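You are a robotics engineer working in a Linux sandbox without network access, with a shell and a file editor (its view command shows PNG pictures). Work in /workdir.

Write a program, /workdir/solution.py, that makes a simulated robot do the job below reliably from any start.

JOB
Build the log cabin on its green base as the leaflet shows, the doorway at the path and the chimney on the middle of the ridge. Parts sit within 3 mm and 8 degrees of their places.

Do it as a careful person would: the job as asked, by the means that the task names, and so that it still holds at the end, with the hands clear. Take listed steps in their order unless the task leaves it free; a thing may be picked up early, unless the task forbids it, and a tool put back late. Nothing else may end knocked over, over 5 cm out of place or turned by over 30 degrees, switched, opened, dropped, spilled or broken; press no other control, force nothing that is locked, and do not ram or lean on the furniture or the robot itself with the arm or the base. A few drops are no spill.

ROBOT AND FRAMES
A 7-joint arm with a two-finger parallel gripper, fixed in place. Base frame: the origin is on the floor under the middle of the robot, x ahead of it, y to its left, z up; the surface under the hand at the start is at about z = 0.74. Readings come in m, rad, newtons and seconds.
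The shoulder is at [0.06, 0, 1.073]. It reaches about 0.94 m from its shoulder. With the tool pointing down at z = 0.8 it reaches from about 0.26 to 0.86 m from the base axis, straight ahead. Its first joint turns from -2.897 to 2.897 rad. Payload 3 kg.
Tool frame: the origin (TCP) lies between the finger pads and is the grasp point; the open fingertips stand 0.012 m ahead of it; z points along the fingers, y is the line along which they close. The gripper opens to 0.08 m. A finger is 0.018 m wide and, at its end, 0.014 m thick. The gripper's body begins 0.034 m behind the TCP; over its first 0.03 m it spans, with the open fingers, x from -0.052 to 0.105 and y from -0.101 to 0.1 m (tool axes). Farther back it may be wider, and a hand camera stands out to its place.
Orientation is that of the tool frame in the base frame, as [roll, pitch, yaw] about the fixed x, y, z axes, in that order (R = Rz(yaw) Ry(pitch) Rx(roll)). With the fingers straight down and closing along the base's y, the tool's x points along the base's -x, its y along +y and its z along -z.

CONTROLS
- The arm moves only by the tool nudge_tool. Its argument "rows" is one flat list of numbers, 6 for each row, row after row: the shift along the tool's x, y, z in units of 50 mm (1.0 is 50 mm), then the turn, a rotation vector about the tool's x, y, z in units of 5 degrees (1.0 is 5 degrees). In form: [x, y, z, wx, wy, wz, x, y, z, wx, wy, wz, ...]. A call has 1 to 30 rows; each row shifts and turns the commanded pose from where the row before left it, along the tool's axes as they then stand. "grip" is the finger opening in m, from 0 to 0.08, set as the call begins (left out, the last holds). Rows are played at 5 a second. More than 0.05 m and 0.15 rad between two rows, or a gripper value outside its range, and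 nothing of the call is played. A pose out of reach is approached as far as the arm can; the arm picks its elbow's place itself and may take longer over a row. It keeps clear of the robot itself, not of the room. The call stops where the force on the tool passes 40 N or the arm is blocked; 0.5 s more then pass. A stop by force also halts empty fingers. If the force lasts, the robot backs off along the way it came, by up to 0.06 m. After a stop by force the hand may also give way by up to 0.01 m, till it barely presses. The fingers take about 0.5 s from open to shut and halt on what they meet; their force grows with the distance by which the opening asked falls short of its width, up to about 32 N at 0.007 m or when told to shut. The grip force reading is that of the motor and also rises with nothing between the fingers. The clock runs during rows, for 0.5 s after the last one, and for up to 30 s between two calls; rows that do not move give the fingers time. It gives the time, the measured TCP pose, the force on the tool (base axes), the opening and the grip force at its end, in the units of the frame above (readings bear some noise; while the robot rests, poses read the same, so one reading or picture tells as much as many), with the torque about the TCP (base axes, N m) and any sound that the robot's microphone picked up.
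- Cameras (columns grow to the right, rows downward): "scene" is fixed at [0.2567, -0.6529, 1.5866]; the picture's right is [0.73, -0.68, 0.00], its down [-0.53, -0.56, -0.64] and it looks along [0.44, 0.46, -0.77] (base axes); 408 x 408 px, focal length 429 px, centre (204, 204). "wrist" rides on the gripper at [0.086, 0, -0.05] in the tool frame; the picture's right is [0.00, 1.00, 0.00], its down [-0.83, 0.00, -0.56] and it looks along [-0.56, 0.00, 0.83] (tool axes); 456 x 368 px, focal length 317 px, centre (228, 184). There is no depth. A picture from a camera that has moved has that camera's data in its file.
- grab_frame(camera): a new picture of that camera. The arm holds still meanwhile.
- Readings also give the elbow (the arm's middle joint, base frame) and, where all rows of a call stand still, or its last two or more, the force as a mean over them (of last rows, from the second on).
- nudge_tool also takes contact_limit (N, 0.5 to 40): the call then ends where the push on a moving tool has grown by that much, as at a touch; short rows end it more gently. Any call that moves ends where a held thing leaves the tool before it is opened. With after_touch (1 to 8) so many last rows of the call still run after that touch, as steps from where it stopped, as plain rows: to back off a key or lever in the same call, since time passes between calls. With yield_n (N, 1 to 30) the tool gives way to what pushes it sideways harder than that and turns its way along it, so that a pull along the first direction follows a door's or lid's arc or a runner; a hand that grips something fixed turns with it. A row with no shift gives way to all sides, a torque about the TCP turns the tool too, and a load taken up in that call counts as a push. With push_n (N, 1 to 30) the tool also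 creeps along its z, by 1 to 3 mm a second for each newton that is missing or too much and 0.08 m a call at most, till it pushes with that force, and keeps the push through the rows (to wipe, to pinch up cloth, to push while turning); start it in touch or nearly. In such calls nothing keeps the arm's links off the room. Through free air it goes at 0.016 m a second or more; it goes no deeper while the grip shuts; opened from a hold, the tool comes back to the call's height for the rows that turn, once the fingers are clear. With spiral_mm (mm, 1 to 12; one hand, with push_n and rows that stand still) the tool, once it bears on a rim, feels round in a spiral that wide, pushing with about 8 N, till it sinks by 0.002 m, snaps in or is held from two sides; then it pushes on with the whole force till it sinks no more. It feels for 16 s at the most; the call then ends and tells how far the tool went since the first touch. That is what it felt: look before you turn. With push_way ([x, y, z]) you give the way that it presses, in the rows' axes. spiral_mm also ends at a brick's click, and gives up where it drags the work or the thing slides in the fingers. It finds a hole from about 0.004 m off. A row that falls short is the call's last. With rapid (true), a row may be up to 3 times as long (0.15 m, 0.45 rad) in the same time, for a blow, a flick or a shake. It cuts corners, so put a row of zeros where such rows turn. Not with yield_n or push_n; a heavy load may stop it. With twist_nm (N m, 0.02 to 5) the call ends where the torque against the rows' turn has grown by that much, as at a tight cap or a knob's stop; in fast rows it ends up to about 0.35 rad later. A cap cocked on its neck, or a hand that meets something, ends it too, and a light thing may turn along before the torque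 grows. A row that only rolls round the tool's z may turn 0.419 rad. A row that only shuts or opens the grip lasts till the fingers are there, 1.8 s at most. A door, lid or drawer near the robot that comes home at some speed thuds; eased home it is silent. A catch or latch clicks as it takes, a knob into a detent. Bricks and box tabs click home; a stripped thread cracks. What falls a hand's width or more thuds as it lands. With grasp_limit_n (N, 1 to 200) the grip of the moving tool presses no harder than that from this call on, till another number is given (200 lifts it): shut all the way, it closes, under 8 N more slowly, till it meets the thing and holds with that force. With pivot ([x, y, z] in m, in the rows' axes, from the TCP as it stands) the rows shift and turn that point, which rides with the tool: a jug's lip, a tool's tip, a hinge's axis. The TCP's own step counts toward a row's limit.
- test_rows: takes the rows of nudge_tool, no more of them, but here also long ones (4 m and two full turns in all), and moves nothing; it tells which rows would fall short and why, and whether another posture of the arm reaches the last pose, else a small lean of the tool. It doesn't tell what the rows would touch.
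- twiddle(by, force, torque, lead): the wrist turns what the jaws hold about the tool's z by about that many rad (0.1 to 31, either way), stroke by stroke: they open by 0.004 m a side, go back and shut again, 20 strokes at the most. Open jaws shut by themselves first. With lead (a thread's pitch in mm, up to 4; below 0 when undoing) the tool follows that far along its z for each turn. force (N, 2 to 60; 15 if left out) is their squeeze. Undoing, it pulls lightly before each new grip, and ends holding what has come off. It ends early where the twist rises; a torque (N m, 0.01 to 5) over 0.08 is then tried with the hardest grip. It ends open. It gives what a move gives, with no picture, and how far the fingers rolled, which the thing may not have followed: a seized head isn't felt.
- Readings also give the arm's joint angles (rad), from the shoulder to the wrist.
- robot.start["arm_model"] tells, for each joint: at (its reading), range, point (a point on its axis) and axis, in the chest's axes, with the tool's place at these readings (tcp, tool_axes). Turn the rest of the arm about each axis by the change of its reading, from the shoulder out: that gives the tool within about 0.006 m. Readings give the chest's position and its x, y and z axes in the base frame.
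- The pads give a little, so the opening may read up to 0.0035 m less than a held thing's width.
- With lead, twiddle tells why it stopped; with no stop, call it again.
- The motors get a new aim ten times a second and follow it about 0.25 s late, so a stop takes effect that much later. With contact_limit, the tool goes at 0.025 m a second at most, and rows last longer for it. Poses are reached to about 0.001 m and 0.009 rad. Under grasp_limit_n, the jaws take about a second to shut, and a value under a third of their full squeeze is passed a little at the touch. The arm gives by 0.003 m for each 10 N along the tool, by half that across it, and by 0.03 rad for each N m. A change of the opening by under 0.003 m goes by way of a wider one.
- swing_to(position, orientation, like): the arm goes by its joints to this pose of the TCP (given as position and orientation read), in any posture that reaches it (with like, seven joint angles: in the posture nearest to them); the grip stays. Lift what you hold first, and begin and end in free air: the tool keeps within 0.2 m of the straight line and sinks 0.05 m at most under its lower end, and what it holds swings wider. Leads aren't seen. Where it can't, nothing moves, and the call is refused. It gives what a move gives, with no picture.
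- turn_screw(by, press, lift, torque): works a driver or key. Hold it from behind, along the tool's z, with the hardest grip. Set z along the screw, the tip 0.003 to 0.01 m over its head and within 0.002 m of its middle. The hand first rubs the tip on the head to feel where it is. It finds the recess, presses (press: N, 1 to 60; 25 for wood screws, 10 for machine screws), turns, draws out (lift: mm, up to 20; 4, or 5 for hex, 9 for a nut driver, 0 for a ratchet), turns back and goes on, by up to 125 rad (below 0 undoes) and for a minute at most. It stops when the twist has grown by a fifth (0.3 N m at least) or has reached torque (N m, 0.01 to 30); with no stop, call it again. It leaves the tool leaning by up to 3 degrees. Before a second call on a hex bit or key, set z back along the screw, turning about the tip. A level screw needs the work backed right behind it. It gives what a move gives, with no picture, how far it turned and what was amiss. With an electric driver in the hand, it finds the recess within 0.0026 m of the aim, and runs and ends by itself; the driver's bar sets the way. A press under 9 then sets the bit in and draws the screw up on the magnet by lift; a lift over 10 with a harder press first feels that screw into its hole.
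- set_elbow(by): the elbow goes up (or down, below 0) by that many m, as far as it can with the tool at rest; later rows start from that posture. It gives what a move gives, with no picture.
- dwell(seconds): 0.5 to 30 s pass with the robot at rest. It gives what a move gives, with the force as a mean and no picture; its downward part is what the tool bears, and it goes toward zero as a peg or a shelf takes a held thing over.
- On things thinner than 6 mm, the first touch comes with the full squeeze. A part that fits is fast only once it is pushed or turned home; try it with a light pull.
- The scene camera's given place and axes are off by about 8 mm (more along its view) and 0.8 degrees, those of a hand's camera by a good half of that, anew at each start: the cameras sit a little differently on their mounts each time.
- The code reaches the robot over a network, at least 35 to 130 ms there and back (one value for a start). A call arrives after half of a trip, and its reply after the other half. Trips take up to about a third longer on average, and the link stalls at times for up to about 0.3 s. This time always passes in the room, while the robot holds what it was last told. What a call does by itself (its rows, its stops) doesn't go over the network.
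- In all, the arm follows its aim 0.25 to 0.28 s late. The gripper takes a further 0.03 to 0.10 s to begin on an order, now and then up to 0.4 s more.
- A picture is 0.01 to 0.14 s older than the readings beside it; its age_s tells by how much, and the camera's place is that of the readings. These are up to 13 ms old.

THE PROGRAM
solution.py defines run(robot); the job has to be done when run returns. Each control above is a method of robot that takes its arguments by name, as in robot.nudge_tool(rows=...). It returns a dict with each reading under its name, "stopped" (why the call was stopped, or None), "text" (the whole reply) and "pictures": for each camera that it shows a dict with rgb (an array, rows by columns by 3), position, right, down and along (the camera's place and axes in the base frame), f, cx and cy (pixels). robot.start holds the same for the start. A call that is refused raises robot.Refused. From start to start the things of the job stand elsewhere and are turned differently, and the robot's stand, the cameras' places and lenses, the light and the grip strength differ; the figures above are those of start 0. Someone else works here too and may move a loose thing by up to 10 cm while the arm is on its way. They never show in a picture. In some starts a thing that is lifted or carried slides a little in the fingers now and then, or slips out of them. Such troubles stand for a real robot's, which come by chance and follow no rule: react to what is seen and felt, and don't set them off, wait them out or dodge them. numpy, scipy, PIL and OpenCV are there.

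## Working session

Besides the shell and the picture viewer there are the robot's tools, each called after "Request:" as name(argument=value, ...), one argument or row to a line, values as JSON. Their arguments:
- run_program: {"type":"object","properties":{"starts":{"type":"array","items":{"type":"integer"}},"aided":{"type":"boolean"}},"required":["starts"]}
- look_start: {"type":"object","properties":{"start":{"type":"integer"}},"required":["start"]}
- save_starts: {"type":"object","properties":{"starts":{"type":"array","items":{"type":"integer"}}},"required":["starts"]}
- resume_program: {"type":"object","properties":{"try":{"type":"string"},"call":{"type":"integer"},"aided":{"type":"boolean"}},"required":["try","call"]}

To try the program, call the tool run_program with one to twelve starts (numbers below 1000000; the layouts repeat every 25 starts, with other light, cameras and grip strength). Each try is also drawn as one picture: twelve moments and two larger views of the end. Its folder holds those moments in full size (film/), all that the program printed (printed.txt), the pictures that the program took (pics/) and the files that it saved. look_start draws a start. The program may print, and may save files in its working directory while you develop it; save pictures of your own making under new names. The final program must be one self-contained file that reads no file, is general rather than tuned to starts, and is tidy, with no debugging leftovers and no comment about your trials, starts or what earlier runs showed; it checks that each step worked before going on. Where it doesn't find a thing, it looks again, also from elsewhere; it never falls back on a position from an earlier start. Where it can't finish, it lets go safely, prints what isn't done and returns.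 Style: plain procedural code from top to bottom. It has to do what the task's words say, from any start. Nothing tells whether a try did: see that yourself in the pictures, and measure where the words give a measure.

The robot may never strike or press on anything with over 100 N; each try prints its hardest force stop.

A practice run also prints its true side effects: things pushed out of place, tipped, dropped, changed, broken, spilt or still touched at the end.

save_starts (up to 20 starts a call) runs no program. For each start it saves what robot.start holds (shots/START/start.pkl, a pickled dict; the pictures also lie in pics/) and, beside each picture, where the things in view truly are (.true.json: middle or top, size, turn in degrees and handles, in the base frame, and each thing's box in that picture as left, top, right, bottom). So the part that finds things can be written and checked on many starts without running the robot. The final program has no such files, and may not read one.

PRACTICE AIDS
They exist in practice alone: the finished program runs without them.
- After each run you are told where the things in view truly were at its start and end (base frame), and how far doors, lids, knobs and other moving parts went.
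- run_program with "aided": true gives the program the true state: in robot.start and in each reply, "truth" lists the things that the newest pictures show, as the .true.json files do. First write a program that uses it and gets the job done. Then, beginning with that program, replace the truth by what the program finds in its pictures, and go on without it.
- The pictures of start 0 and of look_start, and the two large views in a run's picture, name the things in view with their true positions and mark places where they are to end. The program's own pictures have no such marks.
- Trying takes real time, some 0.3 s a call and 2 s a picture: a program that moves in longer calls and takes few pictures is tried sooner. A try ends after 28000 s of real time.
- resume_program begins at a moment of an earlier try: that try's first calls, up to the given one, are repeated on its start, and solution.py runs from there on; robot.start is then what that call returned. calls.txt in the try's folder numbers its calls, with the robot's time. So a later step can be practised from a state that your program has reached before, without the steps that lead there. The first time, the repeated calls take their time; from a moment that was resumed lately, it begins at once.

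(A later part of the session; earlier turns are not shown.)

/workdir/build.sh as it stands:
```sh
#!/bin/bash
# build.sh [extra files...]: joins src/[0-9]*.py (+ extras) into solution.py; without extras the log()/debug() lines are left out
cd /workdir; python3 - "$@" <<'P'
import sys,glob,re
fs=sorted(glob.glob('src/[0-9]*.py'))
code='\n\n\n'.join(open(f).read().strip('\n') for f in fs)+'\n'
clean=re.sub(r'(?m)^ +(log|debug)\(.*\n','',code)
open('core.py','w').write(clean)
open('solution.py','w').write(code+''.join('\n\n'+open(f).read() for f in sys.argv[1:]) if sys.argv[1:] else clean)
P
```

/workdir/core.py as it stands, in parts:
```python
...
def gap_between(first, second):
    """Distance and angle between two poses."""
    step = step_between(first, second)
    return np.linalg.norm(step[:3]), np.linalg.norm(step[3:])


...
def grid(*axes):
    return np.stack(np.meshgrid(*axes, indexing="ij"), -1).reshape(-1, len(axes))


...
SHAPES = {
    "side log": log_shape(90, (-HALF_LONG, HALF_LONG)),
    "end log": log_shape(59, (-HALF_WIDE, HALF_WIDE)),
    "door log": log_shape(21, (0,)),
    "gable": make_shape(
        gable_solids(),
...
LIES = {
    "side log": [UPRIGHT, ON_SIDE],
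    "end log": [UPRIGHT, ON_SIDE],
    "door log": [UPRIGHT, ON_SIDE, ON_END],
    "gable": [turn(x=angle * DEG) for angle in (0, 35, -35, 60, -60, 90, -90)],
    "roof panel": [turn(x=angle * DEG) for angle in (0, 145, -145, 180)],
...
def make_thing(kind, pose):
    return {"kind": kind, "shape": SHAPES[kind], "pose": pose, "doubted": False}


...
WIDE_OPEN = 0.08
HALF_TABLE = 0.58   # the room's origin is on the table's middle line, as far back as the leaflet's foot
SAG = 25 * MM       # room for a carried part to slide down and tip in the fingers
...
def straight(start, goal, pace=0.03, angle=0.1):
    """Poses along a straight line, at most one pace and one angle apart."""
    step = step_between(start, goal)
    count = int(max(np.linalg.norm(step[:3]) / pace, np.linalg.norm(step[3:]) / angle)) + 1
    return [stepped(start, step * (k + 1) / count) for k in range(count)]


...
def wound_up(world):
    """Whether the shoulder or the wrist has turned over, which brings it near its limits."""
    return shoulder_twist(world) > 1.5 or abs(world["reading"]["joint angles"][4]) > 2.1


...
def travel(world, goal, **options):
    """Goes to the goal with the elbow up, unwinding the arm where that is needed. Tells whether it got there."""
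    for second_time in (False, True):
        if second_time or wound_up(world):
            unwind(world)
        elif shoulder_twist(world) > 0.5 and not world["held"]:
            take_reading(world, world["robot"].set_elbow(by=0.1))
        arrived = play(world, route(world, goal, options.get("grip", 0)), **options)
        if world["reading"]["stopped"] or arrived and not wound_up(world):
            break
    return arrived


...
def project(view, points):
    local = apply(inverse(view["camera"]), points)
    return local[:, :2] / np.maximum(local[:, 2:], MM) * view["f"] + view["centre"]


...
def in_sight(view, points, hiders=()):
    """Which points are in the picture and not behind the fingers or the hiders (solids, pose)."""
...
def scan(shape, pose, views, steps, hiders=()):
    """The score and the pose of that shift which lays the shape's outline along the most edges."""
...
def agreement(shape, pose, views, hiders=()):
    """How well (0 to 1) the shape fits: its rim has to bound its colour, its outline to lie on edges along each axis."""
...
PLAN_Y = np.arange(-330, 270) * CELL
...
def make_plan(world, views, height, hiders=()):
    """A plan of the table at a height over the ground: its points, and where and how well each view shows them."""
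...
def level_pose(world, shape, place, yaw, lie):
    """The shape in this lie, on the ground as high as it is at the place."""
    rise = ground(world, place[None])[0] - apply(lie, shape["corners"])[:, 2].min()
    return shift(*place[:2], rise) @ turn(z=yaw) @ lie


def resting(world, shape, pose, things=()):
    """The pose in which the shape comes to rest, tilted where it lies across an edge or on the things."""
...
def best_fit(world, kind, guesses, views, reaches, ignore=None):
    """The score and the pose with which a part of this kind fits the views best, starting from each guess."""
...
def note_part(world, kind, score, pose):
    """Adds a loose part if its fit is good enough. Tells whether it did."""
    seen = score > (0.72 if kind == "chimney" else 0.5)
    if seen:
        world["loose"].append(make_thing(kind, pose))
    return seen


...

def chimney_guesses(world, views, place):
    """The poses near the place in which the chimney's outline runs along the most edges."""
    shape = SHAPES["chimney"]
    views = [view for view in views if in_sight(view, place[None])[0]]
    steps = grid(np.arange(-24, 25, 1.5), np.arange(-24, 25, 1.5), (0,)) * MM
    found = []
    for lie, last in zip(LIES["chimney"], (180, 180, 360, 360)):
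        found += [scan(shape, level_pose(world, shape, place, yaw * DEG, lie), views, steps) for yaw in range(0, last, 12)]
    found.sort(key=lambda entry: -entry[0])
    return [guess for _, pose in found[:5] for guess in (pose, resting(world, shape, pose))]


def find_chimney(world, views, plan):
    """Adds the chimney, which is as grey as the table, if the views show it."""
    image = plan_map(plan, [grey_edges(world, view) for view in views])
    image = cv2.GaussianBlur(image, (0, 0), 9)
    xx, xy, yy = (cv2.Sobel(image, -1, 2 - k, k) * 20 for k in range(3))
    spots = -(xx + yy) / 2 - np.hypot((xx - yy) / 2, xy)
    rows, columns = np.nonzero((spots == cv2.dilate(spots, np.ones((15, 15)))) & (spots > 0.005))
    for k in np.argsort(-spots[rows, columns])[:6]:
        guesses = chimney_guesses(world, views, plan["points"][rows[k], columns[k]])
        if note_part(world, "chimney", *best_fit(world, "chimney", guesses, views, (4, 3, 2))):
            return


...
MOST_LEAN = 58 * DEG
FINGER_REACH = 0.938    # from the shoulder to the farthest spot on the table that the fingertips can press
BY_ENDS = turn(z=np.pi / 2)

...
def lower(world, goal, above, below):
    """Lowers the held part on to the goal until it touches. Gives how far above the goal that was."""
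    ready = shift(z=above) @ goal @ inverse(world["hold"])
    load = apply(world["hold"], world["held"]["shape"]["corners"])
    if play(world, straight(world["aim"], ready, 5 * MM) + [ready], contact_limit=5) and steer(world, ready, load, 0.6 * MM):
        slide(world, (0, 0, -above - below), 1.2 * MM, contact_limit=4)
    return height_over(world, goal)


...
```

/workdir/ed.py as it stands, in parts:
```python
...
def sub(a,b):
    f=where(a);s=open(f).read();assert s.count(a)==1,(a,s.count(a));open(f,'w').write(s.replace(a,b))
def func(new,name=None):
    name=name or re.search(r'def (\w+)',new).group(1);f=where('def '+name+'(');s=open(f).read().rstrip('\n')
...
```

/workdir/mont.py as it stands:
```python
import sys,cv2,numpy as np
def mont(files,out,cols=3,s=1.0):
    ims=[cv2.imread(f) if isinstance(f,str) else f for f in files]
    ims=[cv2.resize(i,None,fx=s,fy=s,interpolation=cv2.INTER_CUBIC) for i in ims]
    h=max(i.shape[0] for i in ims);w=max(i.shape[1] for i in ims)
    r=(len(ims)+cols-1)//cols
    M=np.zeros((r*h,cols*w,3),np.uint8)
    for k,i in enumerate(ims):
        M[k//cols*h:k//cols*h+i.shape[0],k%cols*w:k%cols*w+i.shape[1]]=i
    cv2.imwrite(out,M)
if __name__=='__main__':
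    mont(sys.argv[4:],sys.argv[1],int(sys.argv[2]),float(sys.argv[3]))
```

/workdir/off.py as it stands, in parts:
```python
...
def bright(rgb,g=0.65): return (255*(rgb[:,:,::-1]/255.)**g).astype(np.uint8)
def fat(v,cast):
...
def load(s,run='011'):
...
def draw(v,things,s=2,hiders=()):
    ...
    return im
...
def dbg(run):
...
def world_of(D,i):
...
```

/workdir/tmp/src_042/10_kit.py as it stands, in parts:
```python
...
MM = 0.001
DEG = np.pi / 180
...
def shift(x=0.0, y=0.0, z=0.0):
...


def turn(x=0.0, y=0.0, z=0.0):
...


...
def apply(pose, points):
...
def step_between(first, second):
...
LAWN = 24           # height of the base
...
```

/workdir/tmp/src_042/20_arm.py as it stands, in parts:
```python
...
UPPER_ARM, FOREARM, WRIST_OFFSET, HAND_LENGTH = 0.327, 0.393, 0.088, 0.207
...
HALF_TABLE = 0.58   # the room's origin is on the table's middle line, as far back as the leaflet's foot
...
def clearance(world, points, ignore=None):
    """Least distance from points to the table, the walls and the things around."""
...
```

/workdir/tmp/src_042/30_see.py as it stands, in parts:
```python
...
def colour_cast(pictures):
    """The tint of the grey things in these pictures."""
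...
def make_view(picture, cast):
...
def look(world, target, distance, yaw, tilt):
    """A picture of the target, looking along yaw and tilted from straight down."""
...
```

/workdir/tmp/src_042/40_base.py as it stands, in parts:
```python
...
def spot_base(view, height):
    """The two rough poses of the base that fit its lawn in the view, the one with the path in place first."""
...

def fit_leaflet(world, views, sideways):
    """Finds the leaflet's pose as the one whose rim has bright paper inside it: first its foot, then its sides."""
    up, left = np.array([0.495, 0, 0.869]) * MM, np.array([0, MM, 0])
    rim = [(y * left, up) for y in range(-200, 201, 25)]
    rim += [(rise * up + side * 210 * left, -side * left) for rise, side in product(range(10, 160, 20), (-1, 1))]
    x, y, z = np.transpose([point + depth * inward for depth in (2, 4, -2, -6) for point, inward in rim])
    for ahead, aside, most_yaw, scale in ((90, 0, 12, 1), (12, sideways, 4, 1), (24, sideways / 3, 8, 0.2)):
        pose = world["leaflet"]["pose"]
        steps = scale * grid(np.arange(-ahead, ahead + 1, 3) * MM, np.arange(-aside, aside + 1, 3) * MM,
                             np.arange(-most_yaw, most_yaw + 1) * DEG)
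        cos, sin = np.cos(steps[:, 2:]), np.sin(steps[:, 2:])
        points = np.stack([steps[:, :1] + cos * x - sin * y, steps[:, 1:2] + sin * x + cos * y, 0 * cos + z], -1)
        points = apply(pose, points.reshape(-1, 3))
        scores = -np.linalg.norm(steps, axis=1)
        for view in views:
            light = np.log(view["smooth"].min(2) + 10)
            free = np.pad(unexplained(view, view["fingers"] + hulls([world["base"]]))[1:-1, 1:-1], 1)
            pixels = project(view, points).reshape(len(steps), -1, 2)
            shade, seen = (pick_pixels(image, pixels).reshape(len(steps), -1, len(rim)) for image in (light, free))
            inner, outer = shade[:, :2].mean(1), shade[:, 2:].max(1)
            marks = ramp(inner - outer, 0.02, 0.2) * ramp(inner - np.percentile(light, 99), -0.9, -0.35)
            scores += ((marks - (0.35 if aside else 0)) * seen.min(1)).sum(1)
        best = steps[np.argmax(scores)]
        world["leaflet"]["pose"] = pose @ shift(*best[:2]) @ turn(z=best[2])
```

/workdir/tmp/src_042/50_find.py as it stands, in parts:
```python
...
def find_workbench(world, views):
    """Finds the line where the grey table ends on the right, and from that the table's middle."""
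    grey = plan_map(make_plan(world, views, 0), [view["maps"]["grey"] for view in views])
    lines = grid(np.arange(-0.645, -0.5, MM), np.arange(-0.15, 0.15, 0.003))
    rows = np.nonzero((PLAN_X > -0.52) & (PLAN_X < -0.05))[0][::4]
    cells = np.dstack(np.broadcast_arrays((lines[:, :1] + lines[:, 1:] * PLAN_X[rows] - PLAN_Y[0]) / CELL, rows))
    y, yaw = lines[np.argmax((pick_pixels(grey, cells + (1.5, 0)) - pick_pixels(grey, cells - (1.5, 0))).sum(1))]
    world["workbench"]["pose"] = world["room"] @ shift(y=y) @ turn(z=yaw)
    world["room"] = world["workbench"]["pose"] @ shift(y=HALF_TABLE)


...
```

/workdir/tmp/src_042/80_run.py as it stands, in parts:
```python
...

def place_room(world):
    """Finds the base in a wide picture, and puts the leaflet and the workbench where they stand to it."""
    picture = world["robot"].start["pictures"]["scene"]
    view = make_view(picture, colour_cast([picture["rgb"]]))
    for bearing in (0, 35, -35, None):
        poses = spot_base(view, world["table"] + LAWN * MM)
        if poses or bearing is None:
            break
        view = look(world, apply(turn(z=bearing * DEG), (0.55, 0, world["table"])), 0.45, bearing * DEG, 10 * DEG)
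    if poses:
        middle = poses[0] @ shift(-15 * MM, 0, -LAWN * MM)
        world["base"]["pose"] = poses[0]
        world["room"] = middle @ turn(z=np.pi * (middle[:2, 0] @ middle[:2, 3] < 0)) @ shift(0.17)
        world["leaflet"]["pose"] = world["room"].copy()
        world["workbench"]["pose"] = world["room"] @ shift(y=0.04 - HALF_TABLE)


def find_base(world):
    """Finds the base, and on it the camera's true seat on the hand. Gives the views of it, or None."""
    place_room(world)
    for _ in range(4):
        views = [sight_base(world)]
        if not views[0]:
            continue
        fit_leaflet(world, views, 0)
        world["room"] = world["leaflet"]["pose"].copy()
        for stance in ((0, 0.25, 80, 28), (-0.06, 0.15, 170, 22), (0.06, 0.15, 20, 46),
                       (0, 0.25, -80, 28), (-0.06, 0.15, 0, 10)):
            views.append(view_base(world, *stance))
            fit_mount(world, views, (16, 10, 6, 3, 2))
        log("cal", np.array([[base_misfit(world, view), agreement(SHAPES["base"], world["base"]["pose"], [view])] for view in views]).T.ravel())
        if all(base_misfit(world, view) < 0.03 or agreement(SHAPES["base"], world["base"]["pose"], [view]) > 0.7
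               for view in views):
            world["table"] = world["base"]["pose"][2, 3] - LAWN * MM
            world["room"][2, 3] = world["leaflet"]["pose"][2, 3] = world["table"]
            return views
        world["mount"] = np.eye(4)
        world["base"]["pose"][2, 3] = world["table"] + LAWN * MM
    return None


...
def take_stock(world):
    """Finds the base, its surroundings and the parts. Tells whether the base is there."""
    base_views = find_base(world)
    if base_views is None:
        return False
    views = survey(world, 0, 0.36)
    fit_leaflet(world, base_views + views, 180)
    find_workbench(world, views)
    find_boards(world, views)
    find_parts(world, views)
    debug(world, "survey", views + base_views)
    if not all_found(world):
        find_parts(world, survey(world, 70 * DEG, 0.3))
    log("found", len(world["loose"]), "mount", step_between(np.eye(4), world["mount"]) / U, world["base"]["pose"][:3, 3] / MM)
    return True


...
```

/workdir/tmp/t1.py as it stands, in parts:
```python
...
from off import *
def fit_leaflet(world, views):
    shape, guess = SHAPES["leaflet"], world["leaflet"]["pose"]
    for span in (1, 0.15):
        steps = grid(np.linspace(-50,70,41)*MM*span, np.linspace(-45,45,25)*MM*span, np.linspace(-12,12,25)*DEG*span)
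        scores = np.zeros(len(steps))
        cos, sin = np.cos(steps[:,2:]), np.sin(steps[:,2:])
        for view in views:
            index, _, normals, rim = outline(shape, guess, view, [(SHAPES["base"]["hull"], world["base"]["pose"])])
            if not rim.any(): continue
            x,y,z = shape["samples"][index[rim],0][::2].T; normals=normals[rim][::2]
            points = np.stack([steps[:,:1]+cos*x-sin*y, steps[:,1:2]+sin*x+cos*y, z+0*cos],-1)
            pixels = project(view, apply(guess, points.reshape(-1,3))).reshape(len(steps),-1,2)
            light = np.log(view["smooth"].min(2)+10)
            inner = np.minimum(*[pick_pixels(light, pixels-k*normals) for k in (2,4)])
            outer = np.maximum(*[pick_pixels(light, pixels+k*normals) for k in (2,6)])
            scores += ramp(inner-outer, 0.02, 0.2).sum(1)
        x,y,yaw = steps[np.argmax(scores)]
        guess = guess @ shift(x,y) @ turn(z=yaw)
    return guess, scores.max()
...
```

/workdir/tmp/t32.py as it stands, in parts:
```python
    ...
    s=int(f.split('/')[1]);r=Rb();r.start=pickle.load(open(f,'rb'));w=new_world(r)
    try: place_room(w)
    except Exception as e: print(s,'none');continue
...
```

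```bash
cd /workdir && ./lg.sh 042_start146 | cut -c1-520 | head -8; grep -B7 -A3 "FORCE" runs/042_start146/log.txt | cut -c1-260; echo; ./lg.sh 042_start144 | cut -c1-420 | head -12;  grep -B8 -A2 "REFUSED" runs/042_start130/log.txt | cut -c1-200
```

```text
cal [0. 0. 0. 0. 0. 0. 0.85 0.91 0.84 0.89 0.86 0.79] leaning roof panel 0.61 0.82 [-0. -0.26 0.96] 0 survey
found 19 mount [-0.7 1.3 -7.1 -0.5 0.2 0.1] [698.9 13.4 764.6]
0d t56 (701,168): c1=88 c2=83 h3=61 S3.7 R-0.2 k4=82
1d t115 (547,163): c5=91 c6=78 h7=63 S3.0 R-0.1 k8=82
3s t184 (692,312): c13=84 c14=88 h15=69 S3.4 R-0.3 k16=76
5d t250 (621,175): c21=86 c22=69 h23=56 S3.3 R-0.0 k24=71
6d t282 (772,138)*: c25=77 c26=76 aside h27=41(2/13) h28=43(6/22) FORCE 309.3 stopped in row 7: the force on the tool passed its limit at 40 N (the readings are from after the stop); the commanded pose is now the measured one [-1.1, 0.4, 2.2] [498.4 180.3 768.6] S12.3 ?29 ?30 seen door log [491.7 204.9 751.5] 0.85
8s t381 (737,312): c39=86 c40=86 h41=65 S2.7 R-0.5 k42=73
   25 close [-0. -0.5 0.3 -0.6 0.2 0.9] 0.77
   26 close [0.2 0.1 0.2 0.5 0.4 -0.2] 0.76
~   width 0.0142 [0.9, 0.0, -0.5] [-0.2 1.7] [-0.1 1.6]
   aside 0.0142
   27 hold [-1.1 0.2 -2.3 0. 12.8 0.] 0.41
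~   SHORT [0.3 0.4 0.1 2.4 0.5 0.4 -2.1] [499.3 180.2 789.6] 
   28 hold [-2.6 -0. -6.2 0. 21.9 0.] 0.43
   FORCE 309.3 stopped in row 7: the force on the tool passed its limit at 40 N (the readings are from after the stop); the commanded pose is now the measured one [-1.1, 0.4, 2.2] [498.4 180.3 768.6]
   seat [-0.1 1.1 12.3 0.1 5.1 -0.4] [-1.1, 0.4, 2.2] 0.0142 stop); the commanded pose is now the measured one
~   DROPPED 312.7 [507.6 156.4 811.6] 0.023
~   SHORT [0.4 0.1 -0. 2.3 0. 1.1 0.] [492.8 152.9 954.] 

cal [0. 0. 0. 0. 0. 0. 0.83 0.88 0.82 0.83 0.83 0.76] 0 survey
found 19 mount [-1.9 -1.7 4.1 -0.1 -0.3 -0.1] [579.1 455.1 765.1]
0d t59 (432,570): c1=89 c2=81 h3=70 S3.4 R-0.1 k4=77
2e t143 (615,231): c9=88 c10=90 h11=74 S3.6 R0.5 k12=82
4s t213 (238,562): c17=81 c18=89 h19=66(6/5) S3.9 R-1.8 k20=70(2/2) k21=69 k22=68 WRONG [4]
7e t353 (722,328): c35=90 c36=90 h37=71 S3.1 R0.1 k38=67
9s t425 (346,659)*: c43=78 aside h44=84(1/8) h45=86 S-0.1 ?46 ?47 seen side log [192.9 495.3 751.3] 0.84
11e t541 (690,296): c56=91 c57=91 h58=70 S0.2 k59=65 k60=62
13s t618 (486,780)*: c65=74 c66=75 aside h67=77 h68=78(3/0) S-2.4 ?69 ?70 seen side log [363.1 609.5 758.6] 0.77
15g t737 (786,392)*: c79=87 aside h80=93(2/16) h81=93 S0.8 ?82 ?83 seen gable [475.5 155.2 762.3] 0.89
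15g t774 (475,155): c84=94 c85=94 h86=93 S5.1 R0.4 k87=82
17r t850 (909,106): c92=88 c93=86 h94=69 S0.5 k95=70 k96=73
11 end log t 601.0 from [412.7 -275.1 799.9] [1. 0. -0.] grasp [30.3 0. 10.3] [-0.71 0. -0.71] 34 [0. 0. 1.] False
~   SHORT [0.7 -0.8 -1.7 2.8 0.6 0. -2.] [369.1 -286.3 864.9] 
   68 close [-0.6 -0.4 0. 0.9 0.2 0.1] 0.82
   69 close [0.4 0.2 0.6 -0.2 0.2 0.] 0.76
~   width 0.014 [-0.4, 0.1, 0.7] [-0. -0.46] [-0.63 0.03]
   aside 0.014
   70 hold [-0.2 0.3 -0.1 0.1 0.5 0.1] 0.77
~   SHORT [1.9 -0.6 -2.4 2.3 -1.3 1.2 -0.4] [411.7 -291.3 798.2] 
   REFUSED swing [2.5 0.4 -2.6 2.3 0.2 1.2 -0.2]
   unwound [2.5 0.4 -2.6 2.3 0.2 1.2 -0.2]
~   SHORT [1.9 -0.6 -2.4 2.3 -1.3 1.2 -0.4] [411.7 -293.8 795.7] 
```

```bash
cd /workdir && for s in 111 127 130 136 140 141 143 145; do echo "== $s"; ./lg.sh 042_start$s | grep -v "^cal\|^found" | sed 's/ c[0-9]*=[0-9]*//g; s/ h[0-9]*=[0-9]*//g; s/ ?[0-9]*//g; s/ seen [a-z ]*\[[^]]*\] [0-9.]*//g; s/ k[0-9]*=[0-9]*//g; s/SHORT \[[^]]*\] \[[^]]*\]//g' | cut -c1-170 | grep "\*\|DROP\|block\|END\|FOLL" | tr '\n' ';' | cut -c1-1500; echo; done
```

```text
== 111
6d t268 (530,217):  stopped in row 14: the held thing left t DROPPED 285.9 [595.6 109.5 877.2] 0.0;6d t297 (586,155) up0.0,1.0*: aside S0.2;13s t583 (820,322) up0.0,1.0*: stroke [-2.7 1.4 0.1] [-2.0, 0.0, 3.8];13s t610 (827,303) up0.0,1.0*: aside(0/8) S-0.1;13s t651 (635,274) up0.0,1.0*: aside(3/0) S-0.0 leaning side log 0.3 0.38 [-0.12 0.01 0.99] leaning side log 0.34 0.39 [-0.2 0. 0.98] leaning side log 0.39 0.42 [0.28 -0.;13s t694 (634,273) up1.0,0.0*: aside(3/0) S-2.2;17r t903 (592,-489)*: stroke [6.3 -4.7 -3.] [-1.5, 1.2, 2.7] stopped in row 20: the force on the tool changed by as much;17r t964 (494,-492)*: stroke [-0.31 0.01 -0.36] [0.4, -2.1, 4.6];END 1152.8 side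 0.41 [-0.8 -2.6 -0.3] 0.1 | side 0.46 [0.1 3.3 -1.4] 1.6 | gabl 0.65 [0.2 0.1 -0.3] 0.2 | gabl 0.64 [0.8 0.5 -0.4] 0.5 | roof 0.77 [0.6 0.5 0.1] 0.5 | roo;

== 127
1d t112 (569,155): blocked [-0.8 0.8 -50.1 0.1 0. -0.4] [-0.3, 0.0, 0.3];5d t264 (457,142) up0.0,1.0*: aside S-0.2;5d t299 (521,199)*: aside S-0.5;5d t340 (420,-306):  stopped in row 11: the held thing left t DROPPED 361.4 [549.1 -111.3 871.1] 0.0001;5d t374 (418,232) up0.0,1.0*: aside S-1.5;6d t462 (459,-259) up0.0,1.0*: aside S-0.2;8s t587 (597,312):  stopped in row 9: the held thing left th DROPPED 604.7 [619.2 213.1 888.7] 0.0;15g t879 (788,-183) up-0.0,0.8*: stroke [-15.9 19.6 -19.] [0.4, 0.3, 3.8];15g t910 (780,-231) up-0.0,1.0*: aside  stopped in row 11: the held thing left t DROPPED 934.0 [503.1 -230.7 835.5] 0.0;15g t950 (457,-236) up0.0,-1.0*: aside S0.9;15g t998 (484,-226) up-0.0,0.9*: stroke [0.3 0.5 1.1] [-0.3, -0.4, 0.6];17r t1110 (709,-462)*: aside(2/5) S0.1;18c t1200 (462,-428) up0.0,1.0*: aside S0.6;END 1294.6 side 0.32 [-0.4 -3.5 -0.2] 0.2 | side 0.30 [-0.2 2.7 -0.5] 0.6 | gabl 0.74 [-0.5 0.2 -0.2] 0.7 | gabl 0.67 [-0.2 0.9 -0.3] 0.4 | roof 0.72 [-0. -0.6 -0.4] 0.5 ;

== 130
6d t275 (636,82)*: aside(3/13) S0.9;10e t449 (643,-228):  stopped in row 11: the held thing left t DROPPED 466.3 [566.5 -39.8 904.] 0.0004;11e t506 (622,-170) up0.1,1.0*: aside S0.1;11e t546 (412,-276) up-0.0,1.0*: aside S-0.0;11e t601 (412,-275) up1.0,0.0*: aside REFUSED swing [2.5 0.4 -2.6 2.3 0.2 1.2 -0.2] unwound [2.5 0.4 -2.6 2.3 0.2 1.2 -0.2] S-2.8 unwound [-0.6 -0.4 0.5 2.3 0.2 1.2 -0.2];12s t702 (630,273)*: aside S-0.1;18c t945 (486,-513) up0.0,1.0*: stroke [0.8 0.2 -1.5] [-0.2, -1.9, 3.1];18c t978 (438,-456) up0.0,1.0*: aside(1/6) S1.3;END 1081.3 side 0.30 [-0.5 -3.1 -0.] 0.3 | side 0.34 [-0.4 -3.9 0.] 2.3 | gabl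 0.70 [1.2 -0.7 0.3] 0.3 | gabl 0.62 [0.2 -0.3 -0.1] 0.4 | roof 0.76 [-0.1 0.3 0.3] 0.6 | ro;

== 136
10e t417 (597,-195):(3/90) blocked [-0.9 -1.1 -50.8 -0.1 -0. -0.4] [-0.4, 0.8, -0.5];13s t546 (820,322) up0.0,1.0*: aside S-0.0;13s t591 (625,293) up0.0,1.0*: aside S-0.4 leaning side log 0.31 0.37 [-0.12 0. 0.99] leaning side log 0.35 0.4 [0.4 0.01 0.92] miss side log [689. 332.9 780.1] 0.4 leani;13s t641 (622,292) up1.0,0.0*: aside S-0.6;17r t837 (594,-489)*: stroke [-0.7 -0.1 -2.] [-0.8, -0.9, 1.5];17r t902 (477,-483)*: aside(3/6) S1.2;END 1028.9 side 0.32 [2.8 -2.3 -0.4] 1.1 | side 0.40 [0.3 3.2 -0.7] 1.1 | gabl 0.66 [-0.9 -0.2 -0.2] 0.4 | gabl 0.74 [-0.8 0.3 -0.4] 0.3 | roof 0.74 [1.1 -0.9 -0.4] 0.4 |;

== 140
2e t141 (597,-229):  stopped in row 8: the held thing left th DROPPED 156.4 [543.3 -105.9 860.6] 0.0002;6d t296 (678,174)*: aside S-0.1;END 885.8 side 0.23 [-0.6 -2.5 -0.3] 1.2 | side 0.20 [0.3 3.2 0.1] 0.5 | gabl 0.59 [0.1 0.3 0.2] 0.3 | gabl 0.53 [0.6 -0.9 0.5] 0.2 | roof 0.71 [0.1 0. 0.1] 0.6 | roof 0.;

== 141
13s t540 (837,404) up-0.0,1.0*: stroke [-1.1 -0.7 0.9] [1.5, -1.9, 4.9];13s t583 (754,503) up-0.0,1.0*: stroke [-0.2 2.3 -0.1] [0.6, 0.1, 4.3] leaning side log 0.38 0.83 [-0. 1. 0.03];13s t616 (662,503) up-0.0,1.0*: aside S-0.1;13s t667 (429,374) up-0.0,1.0*: aside REFUSED swing [2.6 0.4 -2.7 2.3 0.2 1.2 -0.2] unwound [2.6 0.4 -2.7 2.3 0.2 1.2 -0.2]  S-1.2 DROPPED 707.6 [424.5 373.1 1109.8] 0.01;13s t759 (390,339) up-0.0,1.0*: aside S-0.3;13s t800 (390,334) up0.0,1.0*: aside(3/0) S-0.2 leaning side log 0.33 0.45 [0.62 -0. 0.79] miss side log [396.2 398.2 797.5] 0.45;13s t847 (389,333) up1.0,-0.0*: aside S0.2;17r t1037 (664,-465):(9/1) blocked [0.7 0.8 -46.4 -0.4 -0.1 0.2] [0.2, -0.2, 1.1];17r t1053 (579,-516)*: stroke [1. 1.2 -0.3] [1.0, 1.0, 5.4];18c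 t1144 (489,-393) up0.0,1.0*: aside S-0.8;END 1232.6 side 0.41 [0.2 -1.9 -0.6] 0.1 | side 0.27 [-2.4 -5.3 -0.1] 4.4 | gabl 0.71 [-0.3 -0.6 -0.5] 0.6 | gabl 0.62 [-0.8 0. -0.5] 0.5 | roof 0.77 [-0.8 -0.4 -0.6] 0.5;

== 143
6d t307 (527,663)*: aside(1/8) S-0.8 miss chimney [1091.1 501.8 761.2] 0.54 miss chimney [791.1 23.3 767.] 0.6 miss chimney [1181. 219.4 761.1] 0.42 miss chimney [791. 23;13s t762 (433,751)*: aside(2/14) S1.5 miss chimney [352.7 801.4 763.] 0.54 miss chimney [1099.6 495.7 761.2] 0.51 miss chimney [786.3 22.5 761.6] 0.59 miss chimney [1185.;17r t1064 (911,97)*: stroke [3.5 -0.7 1.8] [1.7, 0.0, 5.4];END 1192.1 side 0.35 [0. -2.6 -0.1] 0.2 | side 0.08 [-2.8 -0.2 0.2] 0.9 | gabl 0.70 [0.3 -0.1 0.7] 0.3 | gabl 0.64 [0.8 -0.3 0.4] 0.4 | roof 0.77 [0.5 -0.1 0.3] 0.4 | roo;

== 145
6d t265 (715,81) up-0.0,1.0*: aside S-0.5;7e t342 (692,-229):  stopped in row 2: the held thing left th DROPPED 364.4 [692.1 -230.4 815.8] 0.0001;9s t443 (593,279):  stopped in row 8: the held thing left th DROPPED 459.6 [610.2 215. 878.] 0.0;11e t535 (709,-229) up-0.0,1.0*: aside S-0.7;11e t589 (373,-336) up1.0,0.0*: aside S-0.1;17r t849 (642,-502)*: aside(5/8) S-0.1;17r t894 (674,-315):  stopped in row 7: the held thing left th DROPPED 912.0 [661.1 -339.3 955.] 0.0;18c t965 (493,-414):(3/1) blocked [0.8 1.1 -51.5 0.1 0. 0.1] [-0.4, 0.1, 0.7];END 1032.9 side 0.33 [0.1 -4.1 -0.6] 0.3 | side 0.32 [0.4 2.9 -0.8] 0.8 | gabl 0.68 [0.1 -0.4 -0.2] 0.2 | gabl 0.63 [0.1 -0.1 -0.6] 0.2 | roof 0.74 [-0.2 0. -0.1] 0.6 | r;
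```

```bash
cd /workdir && cat ed.py && python3 - <<'E'
from ed import *
func('''def place_room(world):
    """Puts the leaflet and the workbench where they roughly stand to the base, rather too near than too far."""
    middle = world["base"]["pose"] @ shift(-15 * MM, 0, -LAWN * MM)
    world["room"] = middle @ turn(z=np.pi * (middle[:2, 0] @ middle[:2, 3] < 0)) @ shift(0.175)
    world["leaflet"]["pose"] = world["room"] @ shift(-15 * MM)
    world["workbench"]["pose"] = world["room"] @ shift(y=40 * MM - HALF_TABLE)


def guess_base(world):
    """Finds the base roughly in the scene picture, or else by looking around."""
    picture = world["robot"].start["pictures"]["scene"]
    view = make_view(picture, colour_cast([picture["rgb"]]))
    for bearing in (0, 35, -35, None):
        poses = spot_base(view, world["table"] + LAWN * MM)
        if poses or bearing is None:
            break
        view = look(world, apply(turn(z=bearing * DEG), (0.55, 0, world["table"])), 0.45, bearing * DEG, 10 * DEG)
    if poses:
        world["base"]["pose"] = poses[0]
        place_room(world)
''','place_room')
sub('''    place_room(world)
    for _ in range(4):''','''    guess_base(world)
    for _ in range(4):''')
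sub('''        fit_leaflet(world, views, 0)
        world["room"] = world["leaflet"]["pose"].copy()
''','''        place_room(world)
''')
sub('''            world["room"][2, 3] = world["leaflet"]["pose"][2, 3] = world["table"]
''','''            place_room(world)
''')
sub('fit_leaflet(world, base_views + views, 180)','fit_leaflet(world, base_views + views)')
sub('def fit_leaflet(world, views, sideways):','def fit_leaflet(world, views):')
sub('((90, 0, 12, 1), (12, sideways, 4, 1), (24, sideways / 3, 8, 0.2))','((150, 0, 12, 1), (12, 180, 4, 1), (24, 60, 8, 0.2))')
sub('''    world["workbench"]["pose"] = world["room"] @ shift(y=y) @ turn(z=yaw)
''','''    edge = world["room"] @ shift(y=y) @ turn(z=yaw)
    world["workbench"]["pose"] = edge @ shift(step_between(edge, world["leaflet"]["pose"])[0])
''')
E
./build.sh x_dbg.py; cat > tmp/t33.py <<'E'
import sys;sys.path.insert(0,'/workdir')
from off import *
rng=np.random.default_rng(0)
F=sorted(glob.glob('runs/03[89]*/dbg.pkl')+glob.glob('runs/042*/dbg.pkl'))[int(sys.argv[1])::2]
for f in F:
    d=pickle.load(open(f,'rb'))
    if d['tag']!='survey': continue
    w=world_of([d],0);L=d['leaflet'];V=[fat(v,w['cast']) for v in d['view']];w['boards']=[];w['loose']=[]
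    out=[]
    for dx,dy in((0,0),(-.09,.04)):
        place_room(w)
        for t in('leaflet','workbench'): w[t]['pose']=w[t]['pose']@shift(dx,dy)
        w['room']=w['room']@shift(dx,dy)
        fit_leaflet(w,V);find_workbench(w,V[:10])
        out.append(np.r_[(step_between(L,w['leaflet']['pose'])/U)[[0,1,5]],(step_between(d['workbench'],w['workbench']['pose'])/U)[[0,1,5]]])
    out=np.array(out)
    if (abs(out)>(5,8,1.5,45,8,1)).any(): print(f[5:-8],out.round().astype(int).tolist())
E
(python3 tmp/t33.py 0 & python3 tmp/t33.py 1; wait)
```

```text
import re,glob
def where(a):
    fs=[f for f in sorted(glob.glob('/workdir/src/*.py')) if a in open(f).read()];assert len(fs)==1,(a,fs);return fs[0]
def sub(a,b):
    f=where(a);s=open(f).read();assert s.count(a)==1,(a,s.count(a));open(f,'w').write(s.replace(a,b))
def func(new,name=None):
    name=name or re.search(r'def (\w+)',new).group(1);f=where('def '+name+'(');s=open(f).read().rstrip('\n')
    m=re.search(r'^def '+name+r'\(.*?(?=\n\n\n|\Z)',s,re.S|re.M)
    s=s[:m.start()]+new.strip('\n')+s[m.end():];open(f,'w').write(re.sub(r'\n{4,}','\n\n\n',s).strip('\n')+'\n')
039_start113 [[41, -47, 0, 37, -2, 0], [41, -47, 0, 38, -2, 0]]
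038_start86 [[0, 0, 0, 15, 1, 0], [-74, -125, 15, -64, 0, 0]]
038_start93 [[1, 64, 0, -41, 1, 0], [1, 65, -1, -41, 1, 0]]
039_start106 [[0, -80, 0, -22, -1, 0], [0, -79, 0, -22, -1, 0]]
042_start113 [[0, 0, 0, -250, 65, -12], [0, 0, 0, -252, 65, -12]]
```

```bash
cd /workdir && grep -h "chimney" runs/042_start143/log.txt | grep "\[7[6-9][0-9]\.[0-9]* [0-9][0-9]\.\|seen\|^18" | cut -c1-150; cat > tmp/t34.py <<'E'
import sys;sys.path.insert(0,'/workdir')
from off import *
import core
D=dbg('042_start143');d=D[0];w=world_of(D,0);V=[fat(v,w['cast']) for v in d['view'][:10]]
P=[e['part']['pose'] for e in D if e['tag']=='close' and e['part']['kind']=='chimney'][0];print(P)
ims=[]
for v in V:
    if in_sight(v,P[None,:3,3])[0]:
        u=project(v,P[None,:3,3])[0].round().astype(int);print(u,agreement(SHAPES['chimney'],P,[v]),best_fit(w,'chimney',[P],[v],(4,3,2))[0])
        ims.append(draw(v,[make_thing('chimney',P)],1));ims.append(bright(v['rgb']))
mont(ims,'/workdir/tmp/a.png',2,1.4)
E
python3 tmp/t34.py
```

```text
   miss chimney [786.7 21.1 761.4] 0.62
   miss chimney [791. 23.1 767.2] 0.64
   miss chimney [791.1 23.3 767.] 0.6
   miss chimney [791. 23.3 767.] 0.61
   miss chimney [787.3 21.5 758.9] 0.59
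   miss chimney [787.3 21.5 758.9] 0.58
   miss chimney [786.3 22.5 761.6] 0.59
   seen chimney [783.6 26.8 765.1] 0.76
~   gone chimney [783.6 26.8 765.1] 0.87
18 chimney t 1141.6 from [783.6 26.8 765.1] [0.01 0.32 0.95] grasp [0. 0. 17.] [0. 0. -1.] 47 [0. -0. 1.] True
[[-0.88  0.44  0.15  0.78]
 [-0.47 -0.84 -0.28  0.03]
 [ 0.   -0.32  0.95  0.76]
 [ 0.    0.    0.    1.  ]]
[215 228] 0.6775594240135249 0.8430509580285827
[129  74] 0.6860189433444314 0.8612807772843538
```

View /workdir/tmp/a.png

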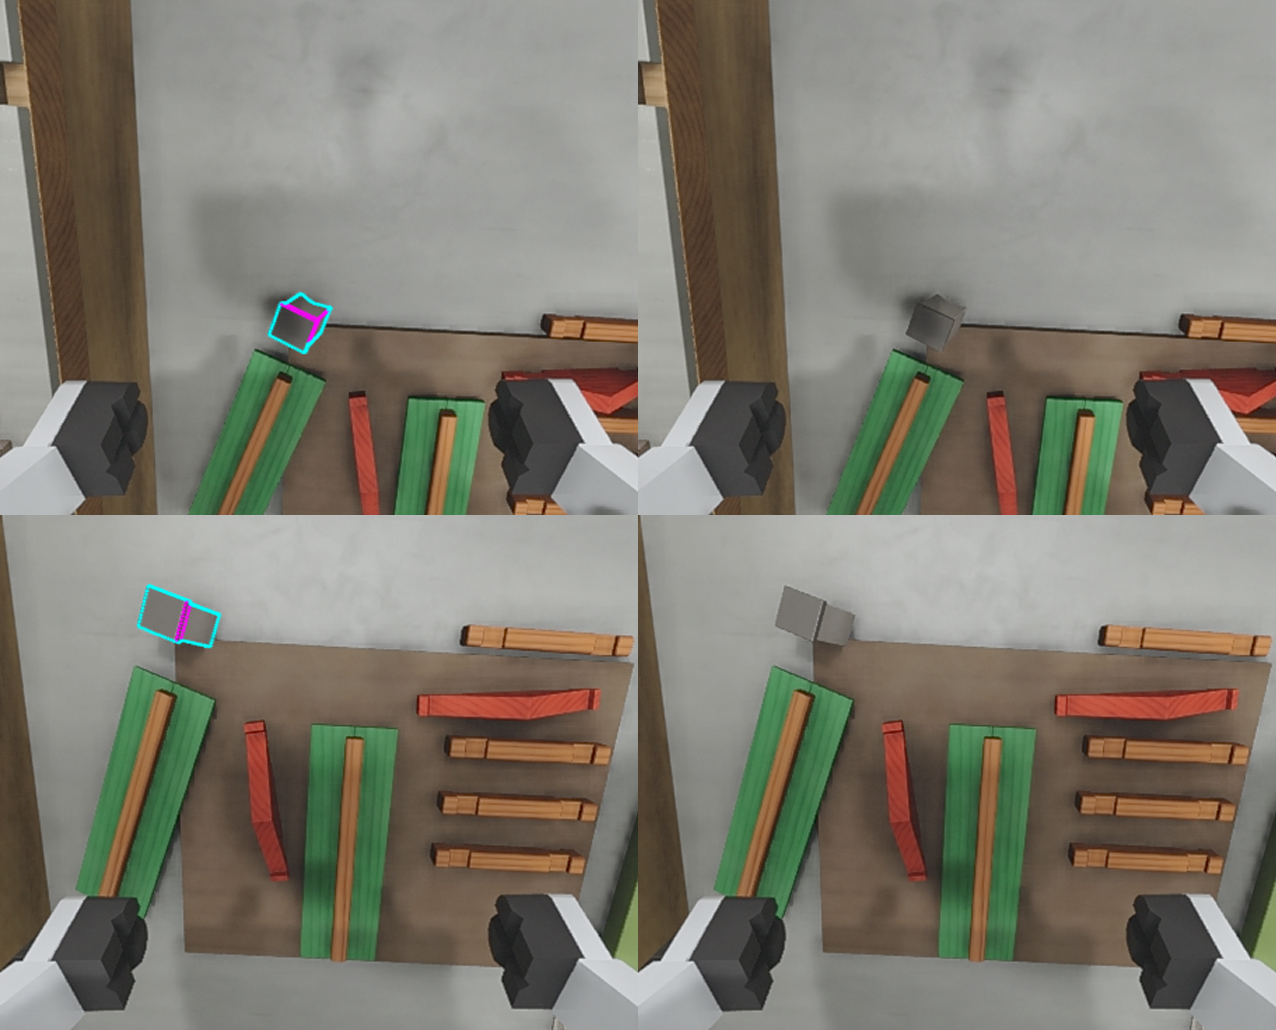

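```bash
cd /workdir && python3 - <<'E'
from ed import *
func('''def chimney_fit(world, views, place, lies):
    """The chimney's best fit near the place, from the lies in which its outline runs along the most edges."""
    shape = SHAPES["chimney"]
    showing = [view for view in views if in_sight(view, place[None])[0]]
    steps = grid(np.arange(-24, 25, 1.5), np.arange(-24, 25, 1.5), (0,)) * MM
    found = [scan(shape, level_pose(world, shape, place, yaw * DEG, lie), showing, steps)
             for lie in lies for yaw in range(0, 180 if abs(lie[2, 2]) > 0.99 else 360, 12)]
    found.sort(key=lambda entry: -entry[0])
    guesses = [guess for _, pose in found[:5] for guess in (pose, resting(world, shape, pose))]
    return best_fit(world, "chimney", guesses, views, (4, 3, 2))
''','chimney_guesses')
sub('''    rows, columns = np.nonzero((spots == cv2.dilate(spots, np.ones((15, 15)))) & (spots > 0.005))
    for k in np.argsort(-spots[rows, columns])[:6]:
        guesses = chimney_guesses(world, views, plan["points"][rows[k], columns[k]])
        if note_part(world, "chimney", *best_fit(world, "chimney", guesses, views, (4, 3, 2))):
            return
''','''    in_reach = (np.linalg.norm(plan["points"] - world["shoulder"], axis=2) < FINGER_REACH) & (abs(PLAN_Y) < HALF_TABLE - 0.02)
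    rows, columns = np.nonzero((spots == cv2.dilate(spots, np.ones((15, 15)))) & (spots > 0.005) & in_reach)
    for k in np.argsort(-spots[rows, columns])[:6]:
        fits = [chimney_fit(world, views, plan["points"][rows[k], columns[k]], LIES["chimney"])]
        if 0.45 < fits[0][0] < 0.8:
            leaning = [turn(*axis * angle * DEG) for axis in np.eye(2) for angle in (18, 74, 102, 162)]
            fits.append(chimney_fit(dict(world, boards=[]), views, fits[0][1][:3, 3], leaning))
        if note_part(world, "chimney", *max(fits, key=lambda entry: entry[0])):
            return
''')
sub('''FINGER_REACH = 0.938    # from the shoulder to the farthest spot on the table that the fingertips can press
''','')
sub('''HALF_TABLE = 0.58 ''','''FINGER_REACH = 0.938    # from the shoulder to the farthest spot on the table that the fingertips can press
HALF_TABLE = 0.58 ''')
sub('''        if world["reading"]["stopped"] or arrived and not wound_up(world):''','''        if world["reading"]["stopped"] or arrived and (world["held"] or not wound_up(world)):''')
sub('straight(world["aim"], ready, 5 * MM) + [ready], contact_limit=5','straight(world["aim"], ready, 3 * MM) + [ready], contact_limit=5')
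E
./build.sh x_dbg.py; cat > tmp/t35.py <<'E'
import sys;sys.path.insert(0,'/workdir')
from off import *
import core
F=sorted(glob.glob('runs/03[89]*/dbg.pkl')+glob.glob('runs/042*/dbg.pkl'))[int(sys.argv[1])::2]
N=core.note_part;res=[]
for f in F:
    d=pickle.load(open(f,'rb'))
    if d['tag']!='survey' or '042_start113' in f: continue
    w=world_of([d],0);V=[fat(v,w['cast']) for v in d['view'][:10]]
    old=[t['pose'] for t in w['loose'] if t['kind']=='chimney'];w['loose']=[t for t in w['loose'] if t['kind']!='chimney']
    sc=[]
    def note(w,k,s,p): sc.append(round(float(s),2));return N(w,k,s,p)
    core.note_part=note;t=time.time()
    find_chimney(w,V,make_plan(w,V,.01,[w['workbench']]))
    new=[t['pose'] for t in w['loose'] if t['kind']=='chimney']
    res.append('%s %s %s %s %.0fs'%(f[14:-8],sc,[round(p[2,2],2).item() for p in old+new],round(gap_between(old[0],new[0])[0]/MM) if old and new else (len(old),len(new)),time.time()-t))
print('; '.join(res))
E
(python3 tmp/t35.py 0 & python3 tmp/t35.py 1; wait)
```

```text
79 [0.8] [1.0, 1.0] 0 12s; 86 [0.84] [1.0, 1.0] 0 14s; 91 [0.77] [0.03, 0.04] 0 35s; 93 [0.85] [0.95] (0, 1) 55s; 97 [0.84] [1.0, 1.0] 0 6s; 99 [0.78] [1.0, 1.0] 1 73s; 101 [0.84] [1.0, 1.0] 0 14s; 106 [0.54, 0.82] [1.0, 1.0] 529 43s; 108 [0.85] [1.0, 1.0] 0 11s; 110 [0.82] [1.0, 1.0] 0 18s; 112 [0.8] [1.0, 1.0] 0 18s; 116 [0.84] [0.04, 0.04] 0 13s; 130 [0.87] [0.03, 0.03] 0 9s; 136 [0.83] [1.0, 1.0] 0 7s; 141 [0.85] [0.04, 0.04] 0 14s; 144 [0.78] [1.0, 1.0] 0 54s; 146 [0.85] [1.0, 1.0] 0 8s
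77 [0.87] [0.03, 0.03] 0 14s; 80 [0.87] [0.03, 0.03] 0 13s; 89 [0.87] [0.03, 0.03] 0 23s; 92 [0.67, 0.17, 0.22, 0.23, 0.24, -0.02] [] (0, 0) 84s; 95 [0.79] [1.0, 1.0] 0 52s; 98 [0.78] [1.0, 1.0] 0 56s; 100 [0.83] [1.0, 1.0] 0 11s; 103 [0.84] [1.0, 1.0] 0 17s; 107 [0.85] [0.03, 0.03] 0 13s; 109 [0.8] [1.0, 1.0] 0 19s; 113 [0.82] [1.0, 1.0] 0 20s; 111 [0.74] [1.0, 1.0] 0 40s; 127 [0.88] [0.03, 0.03] 0 16s; 131 [0.79] [1.0, 1.0] 0 36s; 140 [0.82] [1.0, 1.0] 0 5s; 143 [0.87] [0.95] (0, 1) 12s; 145 [0.83] [1.0, 1.0] 0 5s
```

```bash
cd /workdir && python3 - <<'E'
from ed import *
sub('if 0.45 < fits[0][0] < 0.8:','if 0.45 < fits[0][0] < 0.75:')
E
./build.sh x_dbg.py; grep -h "chimney" runs/038_start92/log.txt | grep -v "^~   miss" | cut -c1-100 | head -5; grep -h "chimney" runs/039_start106/log.txt | grep -v "^~   miss" | cut -c1-100|head -5; cat > tmp/t34.py <<'E'
import sys;sys.path.insert(0,'/workdir')
from off import *
ims=[]
for r in ('038_start92','039_start106'):
  D=dbg(r);d=D[0];w=world_of(D,0);V=[fat(v,w['cast']) for v in d['view'][:10]]
  P=[e['part']['pose'] for e in D if e['tag']=='close' and e['part']['kind']=='chimney'][0] if '92' in r else [t['pose'] for t in w['loose'] if t['kind']=='chimney'][0]
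  for v in V:
    if in_sight(v,P[None,:3,3])[0]:
        u=project(v,P[None,:3,3])[0].round().astype(int);print(r,u,agreement(SHAPES['chimney'],P,[v]),best_fit(w,'chimney',[P],[v],(4,3,2))[0])
        ims.append(draw(v,[make_thing('chimney',P)],1));ims.append(bright(v['rgb']))
mont(ims,'/workdir/tmp/a.png',4,.8)
E
python3 tmp/t34.py
```

```text
   miss chimney [680.7 190.2 768.6] 0.67
   miss chimney [680.5 188.6 770.1] 0.71
   miss chimney [1095. 202.2 761.2] 0.46
   miss chimney [546.2 739.5 761.2] 0.62
   miss chimney [546.7 737.1 761.2] 0.62
~   seen chimney [1067.1 -342.4 762.] 0.88
   miss chimney [1024.5 -325.1 753.6] 0.42
   miss chimney [870. -346.7 761.6] 0.45
   seen chimney [538.2 -328.8 771.] 0.84
18 chimney t 869.2 from [538.2 -328.8 771.] [0.01 -0. 1.] grasp [0. 0. 17.] [0. 0. -1.] 47 [-0. 0. 1
038_start92 [328 282] 0.6273894309977556 0.7832742033746952
038_start92 [264 139] 0.6461967335319646 0.8218275779837504
```

View /workdir/tmp/a.png

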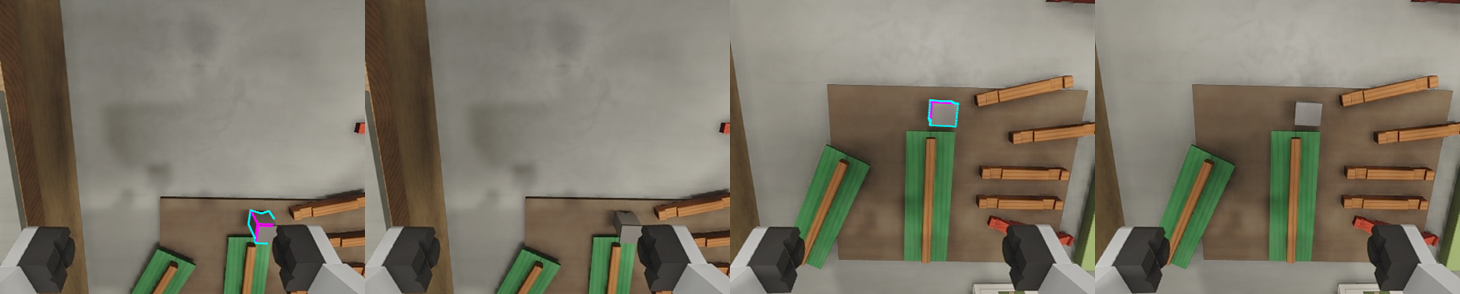

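```bash
cd /workdir && cat > tmp/t36.py <<'E'
import sys;sys.path.insert(0,'/workdir')
from off import *
D=dbg('042_start131');w=world_of(D,77);T=D[77]['view']['tool']
for back in (0,.02,.04,.05):
    P=T@shift(z=back);z=P[:3,2];arm=P[:3,3]-HAND_LENGTH*z-w['shoulder'];out=arm-(arm@z)*z;out/=np.linalg.norm(out);c=w['shoulder']+arm-WRIST_OFFSET*out;left=np.cross(out,z)
    res=[]
    for s in(-.045,0,.045,.07,.09,.11,.13):
        pts=np.array([c+s*left+.05*(np.cos(a)*out+np.sin(a)*z) for a in np.arange(24)*np.pi/12]);res.append(clearance(w,pts)/MM)
    print(P[:3,3]/MM,c/MM,left,np.array(res))
E
python3 tmp/t36.py; grep -n "685\.\|68[0-4]\.[0-9] " runs/042_start131/calls.txt | head -5 | cut -c1-200; ls runs/042_start131/film | head -20
```

```text
[ 781.4 -210.   821.3] [ 604.83 -145.12  944.61] [ 0.21  0.96 -0.21] [94.   66.61 53.6  48.27 44.   39.73 33.68]
[ 791.28 -215.71  804.87] [ 614.7  -150.83  928.19] [ 0.21  0.96 -0.21] [92.71 60.5  37.22 31.88 27.62 23.35 25.95]
[ 801.15 -221.42  788.45] [ 624.58 -156.54  911.76] [ 0.21  0.96 -0.21] [90.74 58.97 30.07 15.5  11.23  9.29 13.69]
[ 806.09 -224.28  780.23] [ 629.52 -159.4   903.54] [ 0.21  0.96 -0.21] [92.25 58.04 25.83 12.56  3.04  5.11  9.76]
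394:394 680.1 s nudge_tool
395:395 680.9 s nudge_tool
396:396 683.3 s nudge_tool
397:397 685.5 s nudge_tool
00_0s.png
01_32s.png
02_93s.png
03_123s.png
04_157s.png
05_201s.png
06_276s.png
07_342s.png
08_428s.png
09_532s.png
10_737s.png
11_839s.png
```

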